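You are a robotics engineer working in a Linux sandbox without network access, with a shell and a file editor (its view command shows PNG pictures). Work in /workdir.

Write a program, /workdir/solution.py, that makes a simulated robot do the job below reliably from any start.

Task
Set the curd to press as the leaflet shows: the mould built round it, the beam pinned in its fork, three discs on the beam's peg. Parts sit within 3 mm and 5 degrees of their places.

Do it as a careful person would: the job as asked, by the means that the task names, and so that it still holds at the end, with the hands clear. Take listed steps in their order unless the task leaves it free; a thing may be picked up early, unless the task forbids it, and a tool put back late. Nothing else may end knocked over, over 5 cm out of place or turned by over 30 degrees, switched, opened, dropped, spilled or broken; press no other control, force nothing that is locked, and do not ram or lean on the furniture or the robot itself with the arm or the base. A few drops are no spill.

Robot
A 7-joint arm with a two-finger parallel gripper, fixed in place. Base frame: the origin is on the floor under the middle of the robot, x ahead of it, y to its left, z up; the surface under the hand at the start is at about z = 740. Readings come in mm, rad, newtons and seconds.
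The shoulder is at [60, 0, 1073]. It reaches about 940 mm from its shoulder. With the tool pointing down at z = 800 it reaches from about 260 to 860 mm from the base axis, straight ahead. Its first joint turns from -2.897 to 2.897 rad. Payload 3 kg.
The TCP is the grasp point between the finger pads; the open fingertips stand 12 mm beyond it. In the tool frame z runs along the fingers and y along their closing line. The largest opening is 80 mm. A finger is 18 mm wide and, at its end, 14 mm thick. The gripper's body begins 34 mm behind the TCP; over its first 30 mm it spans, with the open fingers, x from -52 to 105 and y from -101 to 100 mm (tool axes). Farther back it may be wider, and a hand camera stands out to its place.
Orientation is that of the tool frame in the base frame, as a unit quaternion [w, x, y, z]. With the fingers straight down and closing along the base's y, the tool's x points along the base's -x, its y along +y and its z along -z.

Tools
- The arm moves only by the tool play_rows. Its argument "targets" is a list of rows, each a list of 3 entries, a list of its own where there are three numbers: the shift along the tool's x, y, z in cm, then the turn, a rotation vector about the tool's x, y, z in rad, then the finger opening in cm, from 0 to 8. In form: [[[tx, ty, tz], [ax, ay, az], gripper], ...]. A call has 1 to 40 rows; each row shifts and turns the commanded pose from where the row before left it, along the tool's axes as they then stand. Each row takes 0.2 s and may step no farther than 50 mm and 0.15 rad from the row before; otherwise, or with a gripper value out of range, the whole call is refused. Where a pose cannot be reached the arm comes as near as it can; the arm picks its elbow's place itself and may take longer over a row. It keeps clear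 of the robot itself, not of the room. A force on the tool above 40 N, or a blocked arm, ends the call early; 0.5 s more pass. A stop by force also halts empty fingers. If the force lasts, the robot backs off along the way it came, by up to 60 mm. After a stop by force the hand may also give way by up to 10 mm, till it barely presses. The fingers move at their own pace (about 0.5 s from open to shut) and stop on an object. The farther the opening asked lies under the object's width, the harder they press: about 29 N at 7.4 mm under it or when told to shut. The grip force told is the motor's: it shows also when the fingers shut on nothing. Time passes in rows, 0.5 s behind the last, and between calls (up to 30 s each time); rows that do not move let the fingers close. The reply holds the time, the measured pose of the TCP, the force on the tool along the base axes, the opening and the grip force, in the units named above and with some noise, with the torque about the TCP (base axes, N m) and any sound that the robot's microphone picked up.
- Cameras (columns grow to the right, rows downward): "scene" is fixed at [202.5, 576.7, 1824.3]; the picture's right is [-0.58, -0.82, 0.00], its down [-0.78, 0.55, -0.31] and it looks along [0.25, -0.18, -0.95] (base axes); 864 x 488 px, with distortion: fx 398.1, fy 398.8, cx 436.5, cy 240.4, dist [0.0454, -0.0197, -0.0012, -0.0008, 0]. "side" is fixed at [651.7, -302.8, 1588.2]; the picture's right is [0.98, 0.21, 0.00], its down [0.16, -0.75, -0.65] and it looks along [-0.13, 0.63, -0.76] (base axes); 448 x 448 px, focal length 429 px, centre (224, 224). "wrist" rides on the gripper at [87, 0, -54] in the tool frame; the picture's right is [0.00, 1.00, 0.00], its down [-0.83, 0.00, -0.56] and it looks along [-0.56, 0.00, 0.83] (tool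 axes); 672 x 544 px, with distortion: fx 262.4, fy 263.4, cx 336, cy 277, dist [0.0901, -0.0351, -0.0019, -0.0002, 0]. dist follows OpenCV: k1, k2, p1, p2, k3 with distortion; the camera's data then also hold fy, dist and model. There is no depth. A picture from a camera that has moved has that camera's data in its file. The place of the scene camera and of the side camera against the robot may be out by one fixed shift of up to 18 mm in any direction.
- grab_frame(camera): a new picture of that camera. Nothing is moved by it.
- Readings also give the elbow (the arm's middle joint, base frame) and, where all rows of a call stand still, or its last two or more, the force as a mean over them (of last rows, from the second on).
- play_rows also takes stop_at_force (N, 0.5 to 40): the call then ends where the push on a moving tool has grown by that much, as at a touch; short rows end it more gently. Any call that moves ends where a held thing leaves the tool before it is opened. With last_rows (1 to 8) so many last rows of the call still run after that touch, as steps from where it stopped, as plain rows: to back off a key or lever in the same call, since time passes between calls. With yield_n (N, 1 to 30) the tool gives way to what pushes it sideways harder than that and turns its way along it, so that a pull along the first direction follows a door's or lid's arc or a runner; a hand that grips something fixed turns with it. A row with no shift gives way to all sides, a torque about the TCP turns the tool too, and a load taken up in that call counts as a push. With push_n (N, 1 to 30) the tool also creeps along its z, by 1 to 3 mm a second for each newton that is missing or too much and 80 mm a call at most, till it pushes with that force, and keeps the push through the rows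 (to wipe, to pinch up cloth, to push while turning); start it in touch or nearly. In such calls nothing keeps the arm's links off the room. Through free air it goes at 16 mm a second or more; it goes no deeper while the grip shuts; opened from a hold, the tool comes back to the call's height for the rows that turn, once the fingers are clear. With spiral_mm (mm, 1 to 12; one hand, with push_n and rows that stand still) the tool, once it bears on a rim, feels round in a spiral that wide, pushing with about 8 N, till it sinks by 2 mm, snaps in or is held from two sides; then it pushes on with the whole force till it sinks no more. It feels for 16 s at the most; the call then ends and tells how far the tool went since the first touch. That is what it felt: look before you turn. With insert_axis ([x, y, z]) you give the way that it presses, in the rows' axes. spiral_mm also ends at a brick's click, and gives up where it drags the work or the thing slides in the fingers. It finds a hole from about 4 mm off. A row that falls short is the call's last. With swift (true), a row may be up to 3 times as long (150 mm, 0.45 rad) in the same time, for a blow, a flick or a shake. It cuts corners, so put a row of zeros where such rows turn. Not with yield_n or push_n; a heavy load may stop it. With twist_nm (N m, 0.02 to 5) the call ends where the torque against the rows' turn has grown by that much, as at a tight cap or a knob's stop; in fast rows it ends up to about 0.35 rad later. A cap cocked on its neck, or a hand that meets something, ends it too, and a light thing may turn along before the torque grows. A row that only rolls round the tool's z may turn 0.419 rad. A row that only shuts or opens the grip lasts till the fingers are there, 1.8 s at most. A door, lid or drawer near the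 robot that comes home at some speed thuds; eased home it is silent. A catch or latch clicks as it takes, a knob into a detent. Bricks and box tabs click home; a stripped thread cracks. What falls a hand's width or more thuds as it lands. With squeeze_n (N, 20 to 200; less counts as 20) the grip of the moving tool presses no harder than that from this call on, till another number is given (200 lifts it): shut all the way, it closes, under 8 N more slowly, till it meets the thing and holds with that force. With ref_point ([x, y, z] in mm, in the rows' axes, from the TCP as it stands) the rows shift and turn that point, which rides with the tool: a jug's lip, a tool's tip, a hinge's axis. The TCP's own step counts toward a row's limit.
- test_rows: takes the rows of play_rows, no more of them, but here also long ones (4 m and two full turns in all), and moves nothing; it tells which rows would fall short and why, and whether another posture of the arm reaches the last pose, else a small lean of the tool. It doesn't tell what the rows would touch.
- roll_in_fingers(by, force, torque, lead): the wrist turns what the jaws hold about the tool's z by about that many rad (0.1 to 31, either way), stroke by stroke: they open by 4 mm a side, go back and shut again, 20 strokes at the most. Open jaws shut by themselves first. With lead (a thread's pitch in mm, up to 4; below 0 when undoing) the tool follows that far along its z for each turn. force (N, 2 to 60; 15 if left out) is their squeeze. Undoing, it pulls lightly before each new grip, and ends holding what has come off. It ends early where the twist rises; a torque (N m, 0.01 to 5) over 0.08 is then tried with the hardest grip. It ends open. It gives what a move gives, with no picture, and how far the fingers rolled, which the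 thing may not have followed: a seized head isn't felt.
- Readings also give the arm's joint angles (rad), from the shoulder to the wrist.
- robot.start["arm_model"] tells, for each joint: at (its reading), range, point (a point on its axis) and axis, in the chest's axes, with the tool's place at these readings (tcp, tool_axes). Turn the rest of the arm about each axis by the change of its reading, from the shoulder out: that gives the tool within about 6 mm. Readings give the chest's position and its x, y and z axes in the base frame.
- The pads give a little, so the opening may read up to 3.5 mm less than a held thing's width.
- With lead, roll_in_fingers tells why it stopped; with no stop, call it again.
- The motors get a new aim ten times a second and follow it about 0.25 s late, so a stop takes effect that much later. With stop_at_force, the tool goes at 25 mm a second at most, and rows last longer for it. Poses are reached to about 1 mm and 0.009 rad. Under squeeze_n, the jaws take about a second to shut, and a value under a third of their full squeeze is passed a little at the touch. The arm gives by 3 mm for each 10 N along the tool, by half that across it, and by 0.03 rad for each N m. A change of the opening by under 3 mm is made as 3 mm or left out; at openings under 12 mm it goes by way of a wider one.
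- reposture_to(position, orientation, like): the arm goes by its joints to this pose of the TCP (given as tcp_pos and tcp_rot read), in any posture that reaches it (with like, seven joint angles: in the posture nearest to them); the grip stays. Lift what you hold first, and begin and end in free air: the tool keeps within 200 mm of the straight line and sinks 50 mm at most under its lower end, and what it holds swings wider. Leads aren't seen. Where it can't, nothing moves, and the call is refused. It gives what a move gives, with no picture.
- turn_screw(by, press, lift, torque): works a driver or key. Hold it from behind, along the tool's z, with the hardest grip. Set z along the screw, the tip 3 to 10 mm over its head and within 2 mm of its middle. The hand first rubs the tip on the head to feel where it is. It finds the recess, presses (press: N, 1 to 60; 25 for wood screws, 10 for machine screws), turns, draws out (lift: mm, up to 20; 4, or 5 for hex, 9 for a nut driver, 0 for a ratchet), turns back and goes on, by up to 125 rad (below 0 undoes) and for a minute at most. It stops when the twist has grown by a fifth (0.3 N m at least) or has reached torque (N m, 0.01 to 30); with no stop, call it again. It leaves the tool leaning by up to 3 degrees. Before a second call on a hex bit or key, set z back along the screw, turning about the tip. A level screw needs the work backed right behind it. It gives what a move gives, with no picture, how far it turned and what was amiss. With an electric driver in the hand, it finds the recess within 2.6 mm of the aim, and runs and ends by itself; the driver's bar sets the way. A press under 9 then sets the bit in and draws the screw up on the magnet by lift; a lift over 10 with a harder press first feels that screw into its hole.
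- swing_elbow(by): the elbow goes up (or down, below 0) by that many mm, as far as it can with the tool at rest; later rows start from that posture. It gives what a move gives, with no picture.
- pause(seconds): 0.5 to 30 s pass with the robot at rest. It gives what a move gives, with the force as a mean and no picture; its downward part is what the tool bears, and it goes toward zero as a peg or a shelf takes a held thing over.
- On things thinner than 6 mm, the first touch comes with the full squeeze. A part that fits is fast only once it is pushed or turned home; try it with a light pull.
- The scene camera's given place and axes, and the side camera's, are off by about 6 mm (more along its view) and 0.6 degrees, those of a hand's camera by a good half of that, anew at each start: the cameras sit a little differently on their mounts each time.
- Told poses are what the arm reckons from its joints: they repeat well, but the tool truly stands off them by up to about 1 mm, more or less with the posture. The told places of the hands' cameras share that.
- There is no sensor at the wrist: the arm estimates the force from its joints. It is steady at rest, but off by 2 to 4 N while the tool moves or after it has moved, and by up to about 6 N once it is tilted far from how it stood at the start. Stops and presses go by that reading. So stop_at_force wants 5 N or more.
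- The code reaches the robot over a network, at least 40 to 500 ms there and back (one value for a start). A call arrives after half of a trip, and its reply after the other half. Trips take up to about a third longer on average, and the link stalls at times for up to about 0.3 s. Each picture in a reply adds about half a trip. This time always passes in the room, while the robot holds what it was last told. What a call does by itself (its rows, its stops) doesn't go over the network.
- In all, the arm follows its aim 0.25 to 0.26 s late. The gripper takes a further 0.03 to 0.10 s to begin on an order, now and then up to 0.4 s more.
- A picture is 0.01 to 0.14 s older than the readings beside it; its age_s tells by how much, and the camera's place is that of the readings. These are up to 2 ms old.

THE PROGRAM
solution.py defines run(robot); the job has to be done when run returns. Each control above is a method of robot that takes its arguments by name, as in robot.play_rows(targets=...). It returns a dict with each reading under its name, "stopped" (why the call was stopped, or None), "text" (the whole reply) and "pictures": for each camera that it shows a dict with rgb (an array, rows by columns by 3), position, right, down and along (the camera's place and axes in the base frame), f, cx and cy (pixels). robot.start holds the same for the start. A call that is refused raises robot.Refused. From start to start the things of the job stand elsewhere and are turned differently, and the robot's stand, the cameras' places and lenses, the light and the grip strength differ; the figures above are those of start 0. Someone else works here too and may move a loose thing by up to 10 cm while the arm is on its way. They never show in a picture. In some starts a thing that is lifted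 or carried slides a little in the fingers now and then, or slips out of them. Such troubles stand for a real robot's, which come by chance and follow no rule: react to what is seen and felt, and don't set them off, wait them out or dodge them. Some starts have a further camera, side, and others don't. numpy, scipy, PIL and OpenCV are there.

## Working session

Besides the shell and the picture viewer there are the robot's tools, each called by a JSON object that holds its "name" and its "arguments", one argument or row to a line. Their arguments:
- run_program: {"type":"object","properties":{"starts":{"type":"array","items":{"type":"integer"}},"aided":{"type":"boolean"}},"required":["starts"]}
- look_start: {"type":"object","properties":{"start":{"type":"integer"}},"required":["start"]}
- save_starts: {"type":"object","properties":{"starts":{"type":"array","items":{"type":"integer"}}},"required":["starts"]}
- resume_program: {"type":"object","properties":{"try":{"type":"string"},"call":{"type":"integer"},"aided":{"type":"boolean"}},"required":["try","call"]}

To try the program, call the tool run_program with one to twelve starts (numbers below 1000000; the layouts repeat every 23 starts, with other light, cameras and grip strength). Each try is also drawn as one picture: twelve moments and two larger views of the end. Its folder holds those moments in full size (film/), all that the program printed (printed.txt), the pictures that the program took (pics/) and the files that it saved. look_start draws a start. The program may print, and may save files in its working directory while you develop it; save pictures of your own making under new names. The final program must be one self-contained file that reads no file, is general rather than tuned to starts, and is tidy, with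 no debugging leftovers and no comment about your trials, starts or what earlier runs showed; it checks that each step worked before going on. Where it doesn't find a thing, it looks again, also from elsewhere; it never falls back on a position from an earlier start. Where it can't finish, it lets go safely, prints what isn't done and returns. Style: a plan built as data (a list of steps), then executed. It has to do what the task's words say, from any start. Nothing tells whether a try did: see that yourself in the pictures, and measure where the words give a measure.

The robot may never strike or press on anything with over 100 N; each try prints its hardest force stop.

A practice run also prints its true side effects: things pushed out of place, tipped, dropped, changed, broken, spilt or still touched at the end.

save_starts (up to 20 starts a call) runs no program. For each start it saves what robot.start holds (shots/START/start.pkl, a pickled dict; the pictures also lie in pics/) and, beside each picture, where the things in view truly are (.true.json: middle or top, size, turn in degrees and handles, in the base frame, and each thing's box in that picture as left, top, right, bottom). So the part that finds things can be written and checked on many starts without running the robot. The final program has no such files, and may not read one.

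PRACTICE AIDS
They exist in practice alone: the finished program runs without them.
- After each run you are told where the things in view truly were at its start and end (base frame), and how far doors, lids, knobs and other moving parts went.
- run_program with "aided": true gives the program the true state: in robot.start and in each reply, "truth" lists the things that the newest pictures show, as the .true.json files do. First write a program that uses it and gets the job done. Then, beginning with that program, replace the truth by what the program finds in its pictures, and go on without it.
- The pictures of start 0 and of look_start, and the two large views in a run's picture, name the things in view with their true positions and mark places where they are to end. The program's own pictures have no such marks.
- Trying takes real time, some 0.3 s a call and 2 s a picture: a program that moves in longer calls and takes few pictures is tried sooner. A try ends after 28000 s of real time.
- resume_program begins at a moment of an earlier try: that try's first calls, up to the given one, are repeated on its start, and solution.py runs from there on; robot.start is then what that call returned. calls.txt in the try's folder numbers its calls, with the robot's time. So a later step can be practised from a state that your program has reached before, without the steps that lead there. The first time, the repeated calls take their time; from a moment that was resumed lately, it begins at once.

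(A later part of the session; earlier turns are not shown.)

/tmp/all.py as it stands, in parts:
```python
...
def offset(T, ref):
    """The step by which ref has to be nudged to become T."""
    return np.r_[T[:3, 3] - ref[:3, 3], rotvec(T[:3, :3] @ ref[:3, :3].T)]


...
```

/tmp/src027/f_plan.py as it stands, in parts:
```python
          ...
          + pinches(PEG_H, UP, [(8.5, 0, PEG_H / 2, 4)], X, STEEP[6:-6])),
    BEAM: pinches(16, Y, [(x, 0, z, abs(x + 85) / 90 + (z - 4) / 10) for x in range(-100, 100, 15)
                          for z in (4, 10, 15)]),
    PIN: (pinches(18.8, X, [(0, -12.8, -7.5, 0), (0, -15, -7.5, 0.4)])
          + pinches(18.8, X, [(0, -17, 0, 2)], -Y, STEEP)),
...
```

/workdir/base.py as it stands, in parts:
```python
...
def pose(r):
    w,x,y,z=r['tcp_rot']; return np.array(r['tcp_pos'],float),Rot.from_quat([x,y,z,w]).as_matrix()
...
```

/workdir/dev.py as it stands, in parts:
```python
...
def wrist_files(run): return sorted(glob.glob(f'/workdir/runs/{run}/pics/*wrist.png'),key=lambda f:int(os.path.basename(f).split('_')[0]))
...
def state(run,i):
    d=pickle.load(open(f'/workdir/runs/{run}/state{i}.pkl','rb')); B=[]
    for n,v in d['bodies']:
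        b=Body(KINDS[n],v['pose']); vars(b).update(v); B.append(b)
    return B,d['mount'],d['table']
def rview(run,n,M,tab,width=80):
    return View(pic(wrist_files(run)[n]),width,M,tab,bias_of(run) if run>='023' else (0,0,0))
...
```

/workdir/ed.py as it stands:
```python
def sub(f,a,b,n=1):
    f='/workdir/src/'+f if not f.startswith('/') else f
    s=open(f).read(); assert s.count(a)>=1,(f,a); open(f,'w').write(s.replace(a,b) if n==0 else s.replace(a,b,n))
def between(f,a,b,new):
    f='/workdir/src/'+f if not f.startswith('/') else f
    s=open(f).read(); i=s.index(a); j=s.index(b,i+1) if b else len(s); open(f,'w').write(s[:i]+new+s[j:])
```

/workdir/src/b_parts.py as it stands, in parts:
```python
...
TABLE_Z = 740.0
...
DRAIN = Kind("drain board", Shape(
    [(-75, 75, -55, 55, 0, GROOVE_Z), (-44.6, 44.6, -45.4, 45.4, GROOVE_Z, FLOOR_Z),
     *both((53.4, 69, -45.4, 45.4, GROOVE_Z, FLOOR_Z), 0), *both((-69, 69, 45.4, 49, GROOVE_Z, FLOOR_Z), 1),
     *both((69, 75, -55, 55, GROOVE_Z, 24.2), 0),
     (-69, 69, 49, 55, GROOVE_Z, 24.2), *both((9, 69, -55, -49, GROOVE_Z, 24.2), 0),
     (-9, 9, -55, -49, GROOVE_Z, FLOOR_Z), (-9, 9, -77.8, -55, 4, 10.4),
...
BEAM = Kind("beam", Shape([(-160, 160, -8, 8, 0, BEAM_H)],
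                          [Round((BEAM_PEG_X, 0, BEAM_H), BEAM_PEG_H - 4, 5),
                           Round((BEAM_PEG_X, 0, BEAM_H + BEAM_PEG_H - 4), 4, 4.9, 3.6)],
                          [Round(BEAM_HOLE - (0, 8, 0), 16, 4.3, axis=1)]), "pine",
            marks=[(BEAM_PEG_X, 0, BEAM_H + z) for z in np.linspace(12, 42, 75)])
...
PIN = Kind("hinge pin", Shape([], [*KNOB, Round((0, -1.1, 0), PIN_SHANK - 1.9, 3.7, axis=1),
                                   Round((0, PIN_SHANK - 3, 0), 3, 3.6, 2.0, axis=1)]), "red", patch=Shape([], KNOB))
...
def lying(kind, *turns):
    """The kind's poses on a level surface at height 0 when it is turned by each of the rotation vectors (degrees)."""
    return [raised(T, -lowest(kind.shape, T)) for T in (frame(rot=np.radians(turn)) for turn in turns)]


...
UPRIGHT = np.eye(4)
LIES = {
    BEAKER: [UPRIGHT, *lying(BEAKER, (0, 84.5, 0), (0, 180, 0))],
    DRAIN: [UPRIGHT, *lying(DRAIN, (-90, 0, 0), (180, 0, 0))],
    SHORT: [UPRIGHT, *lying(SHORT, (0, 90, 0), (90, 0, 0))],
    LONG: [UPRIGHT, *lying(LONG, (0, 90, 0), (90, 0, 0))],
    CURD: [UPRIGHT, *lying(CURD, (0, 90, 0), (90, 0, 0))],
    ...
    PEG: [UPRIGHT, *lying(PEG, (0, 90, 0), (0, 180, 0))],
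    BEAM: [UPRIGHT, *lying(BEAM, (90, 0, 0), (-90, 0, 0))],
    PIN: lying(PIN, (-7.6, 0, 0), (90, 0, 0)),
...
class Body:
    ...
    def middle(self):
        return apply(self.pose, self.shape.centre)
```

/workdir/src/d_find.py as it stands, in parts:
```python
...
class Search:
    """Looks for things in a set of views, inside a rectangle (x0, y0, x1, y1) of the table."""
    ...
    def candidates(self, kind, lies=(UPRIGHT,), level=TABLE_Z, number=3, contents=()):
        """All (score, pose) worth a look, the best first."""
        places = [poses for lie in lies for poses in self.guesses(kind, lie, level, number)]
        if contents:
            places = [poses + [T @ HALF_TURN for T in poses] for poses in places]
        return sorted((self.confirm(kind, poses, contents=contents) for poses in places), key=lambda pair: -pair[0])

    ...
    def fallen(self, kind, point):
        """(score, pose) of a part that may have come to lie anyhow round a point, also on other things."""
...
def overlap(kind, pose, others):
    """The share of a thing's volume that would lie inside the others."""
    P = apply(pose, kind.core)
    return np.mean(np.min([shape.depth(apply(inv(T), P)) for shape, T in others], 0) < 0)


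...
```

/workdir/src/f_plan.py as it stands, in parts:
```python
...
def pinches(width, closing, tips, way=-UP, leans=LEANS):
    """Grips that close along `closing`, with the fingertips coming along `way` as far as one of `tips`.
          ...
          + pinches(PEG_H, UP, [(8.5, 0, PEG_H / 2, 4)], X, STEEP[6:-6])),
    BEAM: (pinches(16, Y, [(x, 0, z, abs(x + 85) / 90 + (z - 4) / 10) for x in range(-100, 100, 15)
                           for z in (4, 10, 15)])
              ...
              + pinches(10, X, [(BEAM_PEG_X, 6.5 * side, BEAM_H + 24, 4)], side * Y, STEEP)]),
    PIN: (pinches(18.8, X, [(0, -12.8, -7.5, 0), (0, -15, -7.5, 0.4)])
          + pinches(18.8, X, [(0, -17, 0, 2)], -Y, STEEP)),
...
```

```bash
cd /workdir; cat src/d_find.py; cat dev.py; cat /tmp/c10.py; cat /tmp/q.py
```

```text
# ---------------------------------------------------------------- finding things

CELL = 2.5
ANYHOW = (8, 8, 8, 0.2, 0.2, 0.2)


class Search:
    """Looks for things in a set of views, inside a rectangle (x0, y0, x1, y1) of the table."""

    def __init__(self, views, area, known):
        self.views, self.known = views, []
        self.grid = np.stack(np.meshgrid(np.arange(area[0], area[2], CELL), np.arange(area[1], area[3], CELL)), -1)
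        self.covers = [view.cover([]) for view in views]
        for body in known:
            self.add(body)

    def add(self, body):
        """Take a thing as known, so that its pixels count for nothing else."""
        self.known.append(body)
        self.covers = [np.maximum(cover, view.cover([body])) for view, cover in zip(self.views, self.covers)]

    def plan_view(self, colour, heights, level=TABLE_Z):
        """Map of the columns that show the colour at all of the heights, but not on a known thing above `level`."""
        total, count = np.zeros(self.grid.shape[:2], np.float32), np.full(self.grid.shape[:2], 0.05, np.float32)
        coarse = np.float32(self.grid[::4, ::4])
        place = np.float32(np.stack(np.meshgrid(*[np.arange(n) / 4 for n in self.grid.shape[1::-1]]), -1))
        for view, cover in zip(self.views, self.covers):
            fit, free, bare = 1.0, 1.0, np.float32(cover < level + 3)
            for z in heights:
                pixels = np.float32(view.project(np.dstack([coarse, np.full(coarse.shape[:2], z)])))
                pixels = cv2.remap(pixels, place, None, cv2.INTER_LINEAR, borderMode=cv2.BORDER_REPLICATE)
                fit = np.minimum(fit, cv2.remap(view.colour(colour), pixels, None, cv2.INTER_LINEAR))
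                free = np.minimum(free, cv2.remap(bare, pixels, None, cv2.INTER_LINEAR))
            total += fit * free
            count += free
        return total / count

    def peaks(self, plan, weigh, radius, turns, number):
        """Best (score, x, y, yaw) of a template on the map; `weigh` gives it for points in its own frame."""
        half = int(radius / CELL) + 1
        cells = np.stack(np.meshgrid(*[np.arange(-half, half + 1) * CELL] * 2), -1)
        scores = np.array([cv2.filter2D(plan, -1, np.float32(weigh(cells @ flat(0, 0, 0, yaw)[:2, :2])),
                                        borderType=cv2.BORDER_CONSTANT) for yaw in turns])
        best, found = scores.max(0), []
        for _ in range(number):
            row, col = np.unravel_index(best.argmax(), best.shape)
            if best[row, col] < 0.25:
                break
            around = np.s_[max(row - 3, 0):row + 4, max(col - 3, 0):col + 4]
            local = scores[(slice(None),) + around].reshape(len(turns), -1)
            found.append([(top, *self.grid[around].reshape(-1, 2)[cell], yaw)
                          for top, cell, yaw in zip(local.max(1), local.argmax(1), turns)
                          if top > best[row, col] - 0.06])
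            best[np.linalg.norm(self.grid - self.grid[row, col], axis=2) < 0.6 * radius] = 0
        return found

    def guesses(self, kind, lie, level, number):
        """For each likely place, the poses in which the kind, lying as `lie` on `level`, fits the colours."""
        corners = apply(lie, kind.patch.points)
        middle = (corners.min(0) + corners.max(0))[:2] / 2
        radius = np.linalg.norm(corners[:, :2] - middle, axis=1).max() + 14
        steps = np.arange(-radius, radius, 1.5)
        cells = np.stack(np.meshgrid(steps, steps), -1).reshape(-1, 2) + middle
        heights = np.linspace(corners[:, 2].min() + 1, corners[:, 2].max() - 1, 24 if radius > 100 else 10)
        slices = np.array([kind.patch.depth(apply(inv(lie), np.c_[cells, np.full(len(cells), z)]), solid=True) < 0
                           for z in heights])
        wide = slices.sum(1) > 0.6 * slices.sum(1).max()
        print_ = np.uint8(slices[wide].any(0)).reshape(len(steps), -1)
        away = cv2.distanceTransform(1 - print_, cv2.DIST_L2, 3) * 1.5

        def weigh(P):
            gap = cv2.remap(away, np.float32((P + radius) / 1.5), None, cv2.INTER_LINEAR, borderValue=99)
            inner, halo = gap < 0.5, (gap > 3) & (gap < 11)
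            return inner / inner.sum() - 0.8 * halo / halo.sum()

        upright = abs(lie[2, 2]) > 0.99
        span = 2 * np.pi / (kind.symmetry if upright else 1)
        turns = [0.0] if kind.round and upright else np.linspace(0, span, int(span / min(8 / radius, 0.2)), False)
        plan = self.plan_view(kind.colour, level + heights[wide][[0, -1]], level)
        return [[flat(x, y, level, yaw) @ shifted(lie, (*-middle, 0)) for _, x, y, yaw in place]
                for place in self.peaks(plan, weigh, radius, turns, number)]

    def best_views(self, shape, pose):
        """The views that show the most of a thing, and from near. The long beam takes more of them."""
        P = apply(pose, shape.points[::len(shape.points) // 40 + 1])
        worth = [view.sees(P, self.known).mean() / np.linalg.norm(view.eye - P.mean(0)) for view in self.views]
        return [self.views[i] for i in np.argsort(worth)[::-1][:7 if shape is BEAM.shape else 3]]

    def confirm(self, kind, poses, spread=ON_TABLE, contents=()):
        """Refine the most promising of the poses: (score from 0 to 1, pose). `contents` lie in the thing."""
        members = [(kind, UPRIGHT), *contents]
        shape = Group([(member.shape, T) for member, T in members], UPRIGHT) if contents else kind.shape
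        views = self.best_views(kind.shape, poses[0])
        if len(poses) > 4:
            poses = sorted(poses, key=lambda T: -support(shape, T, views[:2], self.known, 2.5)[0])[:4]
        found = []
        for pose in poses:
            pose = refine(shape, pose, views, self.known, spread)
            around = self.known + [(shape, pose)] * bool(contents)
            found.append((np.mean([evidence(member, pose @ T, views, around) for member, T in members]), pose))
        return max(found, key=lambda pair: pair[0])

    def candidates(self, kind, lies=(UPRIGHT,), level=TABLE_Z, number=3, contents=()):
        """All (score, pose) worth a look, the best first."""
        places = [poses for lie in lies for poses in self.guesses(kind, lie, level, number)]
        if contents:
            places = [poses + [T @ HALF_TURN for T in poses] for poses in places]
        return sorted((self.confirm(kind, poses, contents=contents) for poses in places), key=lambda pair: -pair[0])

    def polish(self, kind, pose):
        return best_fit(kind, beside(pose, 6), self.best_views(kind.shape, pose), self.known)

    def levels(self):
        """The heights of the table and of the known surfaces that fill the most of the search area."""
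        points = np.c_[self.grid[::2, ::2].reshape(-1, 2), np.full(self.grid[::2, ::2, 0].size, TABLE_Z)]
        eye, tops = points.mean(0) + 5000 * UP, np.full(len(points), TABLE_Z)
        for shape, T in self.known:
            length = shape.hit(apply(inv(T), eye), (points - eye) @ T[:3, :3])
            tops = np.maximum(tops, eye[2] - 5000 * length)
        heights, counts = np.unique(tops[tops > TABLE_Z + 4].round(), return_counts=True)
        return [TABLE_Z, *heights[counts > 40][np.argsort(-counts[counts > 40])[:4]]]

    def fallen(self, kind, point):
        """(score, pose) of a part that may have come to lie anyhow round a point, also on other things."""
        poses = [pose for level in self.levels() for _, pose in self.candidates(kind, LIES[kind], level, 2)]
        if point is not None:
            poses += askew(kind.shape, *stray_edges(self.views, kind.colour, self.known, point, 90 + kind.shape.radius))

        def rated(pose):
            inside = -min(lowest(kind.shape, pose) - TABLE_Z, *(gap(kind.shape, pose, *body, 0) for body in self.known))
            doubt = 0.1 * max(inside - 1.5, 0) + overlap(kind, pose, self.known)
            return evidence(kind, pose, self.views, self.known) - doubt, pose

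        fits = [rated(pose) for pose in poses]
        loose = [rated(refine(kind.shape, pose, self.views, self.known, ANYHOW)) for pose in poses]
        for _, pose in sorted(loose, key=lambda fit: -fit[0])[:3]:
            loose += [rated(refine(kind.shape, pose @ frame(step), self.views, self.known, ANYHOW, (5, 4, 3, 3, 2, 2)))
                      for step in np.vstack([np.eye(3), -np.eye(3)]) * 5]
        fits += [(score - 0.04, pose) for score, pose in loose]
        score, pose = max(fits, key=lambda fit: fit[0], default=(0, UPRIGHT))
        if kind in (CURD, DISC):
            overturned = pose @ frame(2 * kind.shape.centre, np.pi * X)
            pose = max(pose, overturned, key=self.creases if kind is CURD else lambda T: T[2, 2])
        return score, pose

    def creases(self, pose):
        """How uneven the shading is where the curd has its knot; the outline does not tell top from bottom."""
        P = apply(pose, [(x, y, CURD_H) for x in range(-12, 13, 2) for y in range(-10, 11, 2)])
        shades = [view.sample(view.project(P)).sum(1) for view in self.views
                  if unit(view.eye - P[0]) @ pose[:3, 2] > 0.4 and view.sees(P, self.known).all()]
        return max((shade.std() / shade.mean() for shade in shades), default=0)

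    def table_rim(self):
        """The outline of the table top."""
        bare = cv2.erode(np.uint8(self.plan_view("table", [TABLE_Z]) > 0.7), np.ones((3, 3), np.uint8))
        _, labels, stats, _ = cv2.connectedComponentsWithStats(bare)
        largest = labels == 1 + stats[1:, cv2.CC_STAT_AREA].argmax()
        return cv2.convexHull(np.float32(self.grid[largest]))[:, 0]

    def leaflet(self):
        """The leaflet by its lower edge: table before a straight line and at its ends, but none behind it."""
        def weigh(P):
            x, y = np.abs(P[..., 0]), P[..., 1]
            inner, front = (x < 205) & (y > 4) & (y < 22), (x < 205) & (y < -6) & (y > -24)
            ends = (x > 220) & (x < 250) & (y > 0) & (y < 22)
            return 0.4 * front / front.sum() + 0.6 * ends / ends.sum() - inner / inner.sum()

        plan = self.plan_view("table", [TABLE_Z + 3])
        places = self.peaks(plan, weigh, 252, np.linspace(0, 2 * np.pi, 120, False), 3)
        found = [self.confirm(LEAFLET, [flat(x, y, TABLE_Z, yaw) @ LEAFLET_LEAN for _, x, y, yaw in place],
                              (30, 30, 3, 0.02, 0.02, 0.3)) for place in places]
        return sorted(found, key=lambda pair: -pair[0])


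def evidence(kind, pose, views, others):
    """From 0 to 1: how well edges and colour in the views agree with the thing lying at this pose."""
    edges, count = support(kind.shape, pose, views, others, {CURD: 2.0, LEAFLET: 2.5}.get(kind, 1.0))
    return edges * colour_share(kind, pose, views, others)[0] * min(count / 20, 1)


def overlap(kind, pose, others):
    """The share of a thing's volume that would lie inside the others."""
    P = apply(pose, kind.core)
    return np.mean(np.min([shape.depth(apply(inv(T), P)) for shape, T in others], 0) < 0)


def beside(pose, step):
    """The pose, and the poses round it in its own plane."""
    steps = ((0, 0), (1, 0), (-1, 0), (0, 1), (0, -1), (1, 1), (-1, 1), (1, -1), (-1, -1))
    return [pose @ flat(dx * step, dy * step, 0) for dx, dy in steps]


def best_fit(kind, starts, views, others, spread=ON_TABLE, axes=None, prior=None):
    """(evidence, pose) of the best fit from the starting poses, which are tried until one is plainly right."""
    best = (-1.0, starts[0])
    for start in starts:
        fit = refine(kind.shape, start, views, others, spread, axes=axes, prior=prior)
        score = evidence(kind, fit, views, others)
        if score > best[0] + 0.02:
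            best = (score, fit)
        if best[0] > 0.85:
            break
    return best


def edge_planes(view):
    """For each pixel, how far off the nearest edge is, and the normal of the plane through that edge and the eye."""
    image = cv2.GaussianBlur(np.log(view.rgb + 40), (0, 0), 0.7)
    dx, dy = (cv2.Sobel(image, -1, *order) * 500 for order in ((1, 0), (0, 1)))
    edges = cv2.Canny(np.int16(dx), np.int16(dy), 50, 110, L2gradient=True) > 0
    xx, xy, yy = (cv2.GaussianBlur((a * b).sum(2), (0, 0), 1.2)[edges] for a, b in ((dx, dx), (dx, dy), (dy, dy)))
    angle, pixels = np.arctan2(2 * xy, xx - yy) / 2, np.argwhere(edges)[:, ::-1]
    normals = unit(np.cross(view.rays(pixels), view.rays(pixels + np.c_[-np.sin(angle), np.cos(angle)])))
    off, nearest = cv2.distanceTransformWithLabels(np.uint8(~edges), cv2.DIST_L2, 5, labelType=cv2.DIST_LABEL_PIXEL)
    return off, normals[nearest - 1]


def stray_edges(views, colour, known, centre, reach):
    """Points and directions of a colour's edges in space that several views agree on and nothing known explains."""
    planes, found = [edge_planes(view) for view in views], []
    tops = [apply(T, shape.bounds)[:, 2].max() for shape, T in known if shape.depth(apply(inv(T), [centre]))[0] < 60]
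    heights = np.arange(TABLE_Z - 3, max(tops + [TABLE_Z + 20]) + 70, 1.5)
    for view, (off, _) in zip(views, planes):
        wanted = cv2.dilate(np.uint8(view.colour(colour) > 0.5), np.ones((5, 5), np.uint8))
        for shape, T in known:
            P, tangents = visible_edges(view, shape, T, known)[:2]
            ends = view.project(apply(T, P[:, None] + np.array([[-2], [2]]) * tangents[:, None]))
            cv2.polylines(wanted, list(np.int32(ends + 0.5)), False, 0, 2)
        rays = view.rays(np.argwhere((off == 0) & (wanted > 0))[::2, ::-1])
        P = view.eye + rays[:, None] * ((heights - view.eye[2]) / np.minimum(rays[:, 2:], -0.1))[..., None]
        P = P[(np.linalg.norm((P - centre)[..., :2], axis=2) < reach).any(1)]
        votes, spread = np.zeros(P.shape[:2]), np.zeros(P.shape + (3,), np.float32)
        for other, (off, normals) in zip(views, planes):
            pixels = other.project(P)
            weight = np.clip(1.4 - other.sample(pixels, off), 0, 1) * other.inside(pixels)
            hit = weight > 0
            normal = normals[tuple(np.int32(pixels[hit] + 0.5).T[::-1])]
            votes += weight
            spread[hit] += weight[hit, None, None] * normal[:, None] * normal[..., None]
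        likely = votes > 2.2
        votes[likely] -= 60 * np.linalg.eigvalsh(spread[likely])[:, 0]
        best = np.arange(len(P)), np.where(likely, votes, 0).argmax(1)
        values, vectors = np.linalg.eigh(spread[best])
        found.append(np.c_[P[best], vectors[..., 0]][(votes[best] > 2.2) & (values[:, 1] > 0.06)])
    found = np.vstack(found)
    found = found[np.unique(np.int32(found[:, :3] / 2.5), axis=0, return_index=True)[1]]
    clear = np.min([found[:, 2] - TABLE_Z] + [shape.depth(apply(inv(T), found[:, :3])) for shape, T in known], 0)
    found = found[(clear > 2) & (np.linalg.norm((found[:, :3] - centre)[:, :2], axis=1) < reach)]
    return found[:, :3], found[:, 3:]


def snap(shape, pose, points, directions):
    """Pull a shape's edges onto edges in space: (number of points that then lie on them, pose)."""
    tree = cKDTree(shape.points)
    for reach in (10, 8, 6, 5, 4, 3, 3, 2.5):
        local, along = apply(inv(pose), points), directions @ pose[:3, :3]
        apart, index = tree.query(local, 12)
        apart += 100 * (np.abs((shape.tangents[index] * along[:, None]).sum(2)) < 0.93)
        close = apart.min(1) < reach
        index = index[np.arange(len(index)), apart.argmin(1)][close]
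        P, tangents = shape.points[index], shape.tangents[index]
        across = np.eye(3) - tangents[:, None] * tangents[..., None]
        J = np.concatenate([across, np.cross((P - shape.centre)[:, None], across)], 2).reshape(-1, 6)
        miss = (across @ (local[close] - P)[..., None]).ravel()
        step = np.linalg.solve(J.T @ J + np.diag([0.3] * 3 + [100] * 3), J.T @ miss)
        pose = pose @ frame(shape.centre + step[:3], step[3:]) @ frame(-shape.centre)
    return len(set(index)), pose


def askew(shape, points, directions, number=12):
    """Poses, turned any way, in which a shape's edges run along the most of the edges in space."""
    P, tangents, peaks = shape.points[shape.convex], shape.tangents[shape.convex], []
    P, tangents = P[::len(P) // 150 + 1], tangents[::len(P) // 150 + 1]
    for R in Rotation.random(5000, random_state=0).as_matrix() if len(points) > 10 else ():
        seen, own = np.nonzero(np.abs(directions @ R @ tangents.T) > 0.96)
        if len(seen):
            places = points[seen] - (P[own] - shape.centre) @ R.T
            cells = np.int32(places / 7) @ (1, 1000, 1000000)
            _, first, count = np.unique(cells, return_index=True, return_counts=True)
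            peaks.append((count.max(), frame(places[first[count.argmax()]] - R @ shape.centre, R)))
    fits = [snap(shape, pose, points, directions) for _, pose in sorted(peaks, key=lambda peak: -peak[0])[:150]]
    poses = []
    for _, pose in sorted(fits, key=lambda fit: -fit[0]):
        if all(np.abs(apply(pose, shape.bounds) - apply(T, shape.bounds)).max() > 3 for T in poses):
            poses.append(pose)
    return poses[:number]
import sys,pickle,glob,json,time,os
for f in sorted(glob.glob('/workdir/src/[a-h]_*.py')): exec(compile(open(f).read(),f,'exec'))
from mont import tile
from tr import truth
rad,deg=np.radians,np.degrees
np.set_printoptions(suppress=True,linewidth=170)
def survey_views(s): return [View(pickle.load(open(f,'rb'))['pictures']['wrist'],80) for f in sorted(glob.glob(f'/workdir/runs/011_start{s}/snap*.pkl'))]
KN={'whey beaker':(BEAKER,0,0),'drain board':(DRAIN,0,11.4),'short mould board':(SHORT,0,0),'long mould board':(LONG,0,0),'curd bundle':(CURD,0,0),'pressing board':(LID,0,0),'pressing peg':(PEG,0,0),'press beam':(BEAM,0,0),'hinge pin':(PIN,0,-14),'iron disc':(DISC,0,0)}
def true_bodies(T):
    B=[]
    for t in T:
        if t['name'] in KN:
            k,dx,dy=KN[t['name']]; B.append(Body(k,flat(*t['centre'][:2],762 if k is PIN else t['foot_top_z'][0],rad(t['yaw']))@flat(dx,dy,0)))
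    bs=[b for b in B if b.kind in(SHORT,LONG)]; B.append(Body(RACK,flat(*np.mean([b.pose[:2,3] for b in bs],0),740,yaw_of(bs[0].pose))))
    B.append(Body(REST,[b for b in B if b.kind is PIN][0].pose@inv(CRADLE)))
    return B
def draw(v,bodies,k=2,only=None,gamma=.75):
    im=cv2.resize((255*(v.rgb[:,:,::-1]/255)**gamma).astype(np.uint8),None,fx=k,fy=k,interpolation=cv2.INTER_CUBIC)
    for sh,T in (bodies if only is None else only):
        P,t,l=sh.edges(apply(inv(T),v.eye))[:3]; P=apply(T,P); ok=v.sees(P,bodies)
        for u in v.project(P[ok]): cv2.circle(im,tuple(np.round(((u+.5)*k-.5)*16).astype(int)),12,(0,255,0),-1,cv2.LINE_AA,4)
    return im
KINDS={k.name:k for k in (PRESS,BEAKER,DRAIN,SHORT,LONG,CURD,LID,PEG,BEAM,PIN,DISC,RACK,REST,LEAFLET)}
def world(s):
    W,M=pickle.load(open(f'/workdir/v/world{s}.pkl','rb')); return [Body(KINDS[n],T) for n,T in W],M
def pic(f):
    d=json.load(open(f[:-4]+'.json')); d=d.get('camera',d) if isinstance(d.get('camera'),dict) else d
    d['rgb']=cv2.imread(f)[:,:,::-1]; return d
def wrist_files(run): return sorted(glob.glob(f'/workdir/runs/{run}/pics/*wrist.png'),key=lambda f:int(os.path.basename(f).split('_')[0]))
def run_views(run,M=None,width=80):
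    V=[View(pic(f),width,M) for f in wrist_files(run)[1:]]
    tab=table_colour(V[:10])
    for v in V: v.table=tab
    return V
def state(run,i):
    d=pickle.load(open(f'/workdir/runs/{run}/state{i}.pkl','rb')); B=[]
    for n,v in d['bodies']:
        b=Body(KINDS[n],v['pose']); vars(b).update(v); B.append(b)
    return B,d['mount'],d['table']
def rview(run,n,M,tab,width=80):
    return View(pic(wrist_files(run)[n]),width,M,tab,bias_of(run) if run>='023' else (0,0,0))
import functools,re
@functools.cache
def bias_of(run):
    F=wrist_files(run); W=[]; last=None
    for l in open(f'/workdir/runs/{run}/log.txt'):
        m=re.search(r'-> \[([^\]]*)\] F',l)
        if m: last=np.array(m.group(1).split(),float)
        m=re.search(r'picture (\d+)',l)
        if m and last is not None and len(W)<60: W.append((told_pose(json.load(open(F[int(m.group(1))][:-4]+'.json')))@inv(CAMERA))[:3,3]-last)
    return np.median(W,0)
def anchored(v,B,without=()):
    press=B[0].pose; parts=[b for b in B if b.built and b not in without]
    seen=refine(Group(parts,press),press,[v],[b for b in B if b not in parts],ANCHOR,(4,3,2,2)); v.correct(press@inv(seen)); return v
def crop(im,v,P,half,k):
    c=((v.project(np.asarray(P,float))+.5)*k).astype(int); im=cv2.copyMakeBorder(im,half,half,half,half,cv2.BORDER_CONSTANT); return im[c[1]:c[1]+2*half,c[0]:c[0]+2*half]
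def data(run): return pickle.load(open(f'/workdir/runs/{run}/data.pkl','rb'))
def scene_of(run,d):
    B=[Body(KINDS[n],T,built) for n,T,built in d['bodies']]; v=rview(run,d['pic'],d['mount'],d['table'],d['width'])
    if 'skew' in d: v.correct(d['skew'])
    return B,B[d['body']],v
def label(im,t): cv2.putText(im,t,(4,16),0,.5,(0,255,255),1,cv2.LINE_AA); return im
from t_plan import *
def job_of(run,i):
    d=pickle.load(open(f'/workdir/runs/{run}/state{i}.pkl','rb'))
    class Rb: start=d['start']; Refused=KeyError
    J=Job(Rb); J.room.bodies=state(run,i)[0]; J.room.rim=d['rim']
    for b in J.room.bodies:
        if isinstance(b.built,tuple): b.built=PLAN[b.built[1]]
        b.holder=None if b.holder is None else J.room.bodies[b.holder]
    return J
def why(P,tool,opening,bodies):
    o=[]
    for nm,(shape,T) in zip(('palm','f1','f2'),hand_bodies(tool,opening)):
        g=sorted((gap(shape,T,*b,30),b.kind.name) for b in bodies)[0]; o.append('%s %.0f %s'%(nm,*g))
    a=P.linkage.posture(tool); ab=P.linkage.posture(raised(tool,110))
    o.append('may %s'%P.linkage.may_reach(tool))
    if a is not None: o.append('strain %.2f link %.0f'%(P.linkage.strain(a),P.link_room(a,bodies)))
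    o.append('above '+('None' if ab is None else '%.2f'%P.linkage.strain(ab)))
    return '; '.join(o)
if __name__=='__main__':
    J=job_of('026_start56',-1); R=J.room; P=J.planner
    c=[b for b in R.bodies if b.kind is CURD][0]
    for b in R.bodies: print(b.kind.name,(inv(R.bodies[0].pose)@b.pose)[:3,3].round(),deg(yaw_of(inv(R.bodies[0].pose)@b.pose)).round())
    print(inv(R.bodies[0].pose)[:3]@np.r_[P.linkage.shoulder,1])
    for x in (0,20,-20):
      for g in pinches(50,Y,[(x,0,23,0)],leans=rad(np.array([0,16,-16,25,-25,35,-35,45,-45,55,-55]))):
        t=c.pose@g.pose
        if t[:2,2]@unit(c.pose[:2,3])>=-0.01: print(x,'cam out' if t[:2,0]@c.pose[:2,3]>0 else 'cam in','%.0f'%deg(np.arccos(-t[2,2])),why(P,t,60,R.bodies))
import sys; sys.path.insert(0,'/tmp')
from c10 import *
for run in sys.argv[1:]:
  J=job_of(run,9); R=J.room; P=J.planner
  b=[x for x in R.bodies if x.kind is BEAM][0]; p0=b.pose
  for lie in (1,2):
    b.pose=p0@LIES[BEAM][lie]; t=time.time(); o=[]
    for k in range(4):
        m=J.direct(PLAN[9],R.bodies)[1]
        if m.grip and (m.cost<6 or k): o.append('direct '+desc(m)); break
        m=J.detour(b); o.append('detour '+desc(m))
        if not m.grip: break
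        b.pose=m.goal; o.append('lie %d at %s'%(lie_of(b),b.pose[:2,3].round()))
    print(run,lie,o,'%.0fs'%(time.time()-t),flush=True)
```

```bash
cd /workdir; mkdir -p /tmp/src031pre && cp src/* /tmp/src031pre/; cat > /tmp/e.py <<'E'
from ed import *
sub('b_parts','BEAM: [UPRIGHT, *lying(BEAM, (90, 0, 0), (-90, 0, 0))],','BEAM: [UPRIGHT],')
between('f_plan','    BEAM: (pinches(16, Y,','    PIN: (pinches(18.8','''    BEAM: pinches(16, Y, [(x, 0, z, abs(x + 85) / 90 + (z - 4) / 10) for x in range(-100, 100, 15)
                          for z in (4, 10, 15)]),
''')
E
cat ed.py; PYTHONPATH=. python3 /tmp/e.py; grep -n -A3 "BEAM: " src/f_plan.py; cat build.sh mk.sh; ls runs | tail -15; ls runs/030_start92 | head -30
```

```text
def sub(f,a,b,n=1):
    f='/workdir/src/'+f if not f.startswith('/') else f
    s=open(f).read(); assert s.count(a)>=1,(f,a); open(f,'w').write(s.replace(a,b) if n==0 else s.replace(a,b,n))
def between(f,a,b,new):
    f='/workdir/src/'+f if not f.startswith('/') else f
    s=open(f).read(); i=s.index(a); j=s.index(b,i+1) if b else len(s); open(f,'w').write(s[:i]+new+s[j:])
62:    BEAM: (pinches(16, Y, [(x, 0, z, abs(x + 85) / 90 + (z - 4) / 10) for x in range(-100, 100, 15)
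63-                           for z in (4, 10, 15)])
64-           + [grip for side in (1, -1) for grip in
65-              pinches(BEAM_H, UP, [(x, 5 * side, BEAM_H / 2, 2 + abs(x) / 60) for x in range(-90, 91, 30)], side * Y)
#!/bin/sh
cd /workdir; cat src/[a-h]_*.py $@ > solution.py; python3 -c "import ast;ast.parse(open('solution.py').read())" && wc -l solution.py
#!/bin/sh
# usage: mk.sh [run step [laststep]]  -> dev build
cd /workdir
if [ -n "$1" ] && [ "$1" != "-" ]; then echo "CFG['resume']=('/workdir/runs/$1/state$2.pkl',$2)" > /tmp/cfg.py; python3 -c "import pickle;print('call',pickle.load(open('/workdir/runs/$1/state$2.pkl','rb'))['n'])"; else : > /tmp/cfg.py; fi
[ -n "$3" ] && echo "CFG['steps']=$3" >> /tmp/cfg.py
./build.sh dbg.py traces.py /tmp/cfg.py
028_start70
029_start72
030_start102
030_start103
030_start108
030_start112
030_start113
030_start114
030_start92
030_start93
030_start95
030_start97
030_start98
030_start99
x70
calls.txt
data.pkl
film
film.png
log.txt
pics
printed.txt
qs.pkl
solution.py
state-1.pkl
state0.pkl
state1.pkl
state10.pkl
state11.pkl
state12.pkl
state13.pkl
state14.pkl
state2.pkl
state3.pkl
state4.pkl
state5.pkl
state6.pkl
state7.pkl
state8.pkl
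state9.pklTraceback (most recent call last):
  File "/tmp/e.py", line 2, in <module>
    sub('b_parts','BEAM: [UPRIGHT, *lying(BEAM, (90, 0, 0), (-90, 0, 0))],','BEAM: [UPRIGHT],')
    ~~~^^^^^^^^^^^^^^^^^^^^^^^^^^^^^^^^^^^^^^^^^^^^^^^^^^^^^^^^^^^^^^^^^^^^^^^^^^^^^^^^^^^^^^^^
  File "/workdir/ed.py", line 3, in sub
    s=open(f).read(); assert s.count(a)>=1,(f,a); open(f,'w').write(s.replace(a,b) if n==0 else s.replace(a,b,n))
      ~~~~^^^
FileNotFoundError: [Errno 2] No such file or directory: '/workdir/src/b_parts'
```

```bash
cd /workdir; sed -i "s/'b_parts'/'b_parts.py'/; s/'f_plan'/'f_plan.py'/" /tmp/e.py; PYTHONPATH=. python3 /tmp/e.py; grep -n -A3 "BEAM: " src/f_plan.py
cat > /tmp/d1.py <<'E'
import sys; sys.path.insert(0,'/workdir')
from dev import *
for run in sys.argv[1:]:
    B,M,tab=state(run,-1)
    F=wrist_files(run)
    V=[rview(run,n,M,tab) for n in range(1,11)]
    d=[b for b in B if b.kind is DRAIN][0]
    known=[b for b in B if b is not d]
    S=Search(V,(*(d.middle[:2]-250),*(d.middle[:2]+250)),known)
    t=time.time()
    for i,lie in enumerate(LIES[DRAIN]):
        print(run,'lie',i,[round(s,2) for s,p in S.candidates(DRAIN,[lie],TABLE_Z,2)])
    s,p=S.fallen(DRAIN,d.middle); print(run,'fallen %.2f'%s,offset(p,d.pose).round(2),'%.0fs'%(time.time()-t),flush=True)
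E
./py /tmp/d1.py 030_start92 030_start95 030_start102 030_start112
```

```text
62:    BEAM: pinches(16, Y, [(x, 0, z, abs(x + 85) / 90 + (z - 4) / 10) for x in range(-100, 100, 15)
63-                          for z in (4, 10, 15)]),
64-    PIN: (pinches(18.8, X, [(0, -12.8, -7.5, 0), (0, -15, -7.5, 0.4)])
65-          + pinches(18.8, X, [(0, -17, 0, 2)], -Y, STEEP)),
030_start92 lie 0 [np.float64(0.75), np.float64(0.12)]
030_start92 lie 1 [np.float64(0.3), np.float64(0.03)]
030_start92 lie 2 [np.float64(0.91), np.float64(0.23)]
030_start92 fallen 0.91 [ 0.04 -0.3   0.06  0.    0.    0.  ] 69s
030_start95 lie 0 [np.float64(0.94), np.float64(0.11)]
030_start95 lie 1 [np.float64(0.26), np.float64(0.16)]
030_start95 lie 2 [np.float64(0.95), np.float64(0.3)]
030_start95 fallen 0.93 [-0.08  0.06 -0.17 -0.    0.   -0.  ] 70s
030_start102 lie 0 [np.float64(0.76), np.float64(0.14)]
030_start102 lie 1 [np.float64(0.26), np.float64(0.13)]
030_start102 lie 2 [np.float64(0.9), np.float64(0.23)]
030_start102 fallen 0.93 [-0.12 -0.07  0.14  0.   -0.   -0.  ] 70s
030_start112 lie 0 [np.float64(0.54), np.float64(0.09)]
030_start112 lie 1 [np.float64(0.18), np.float64(0.13)]
030_start112 lie 2 [np.float64(0.87), np.float64(0.1)]
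030_start112 fallen 0.91 [-0.04 -0.31  0.3  -0.    0.   -0.  ] 72s
```

```bash
cd /workdir; cat > /tmp/e.py <<'E'
from ed import *
sub('d_find.py','''            doubt = 0.1 * max(inside - 1.5, 0) + overlap(kind, pose, self.known)
''','''            doubt = 0.1 * max(inside - 1.5, 0) + overlap(kind, pose, self.known)
            doubt += 0.2 * (kind is DRAIN and pose[2, 2] < 0)  # Its bare underside fits the outline of its top too.
''')
E
PYTHONPATH=. python3 /tmp/e.py; ./build.sh; awk 'length>120' solution.py; (./py t_seq.py 3 > /tmp/seq3.txt 2>&1; cat /tmp/seq3.txt | tail -20)
```

```text
2179 solution.py
3 132s curd>1.0(l0 r0 [ 0  0 41]); disc>0.9(l0 r0 [ 0  0 14]); |
```

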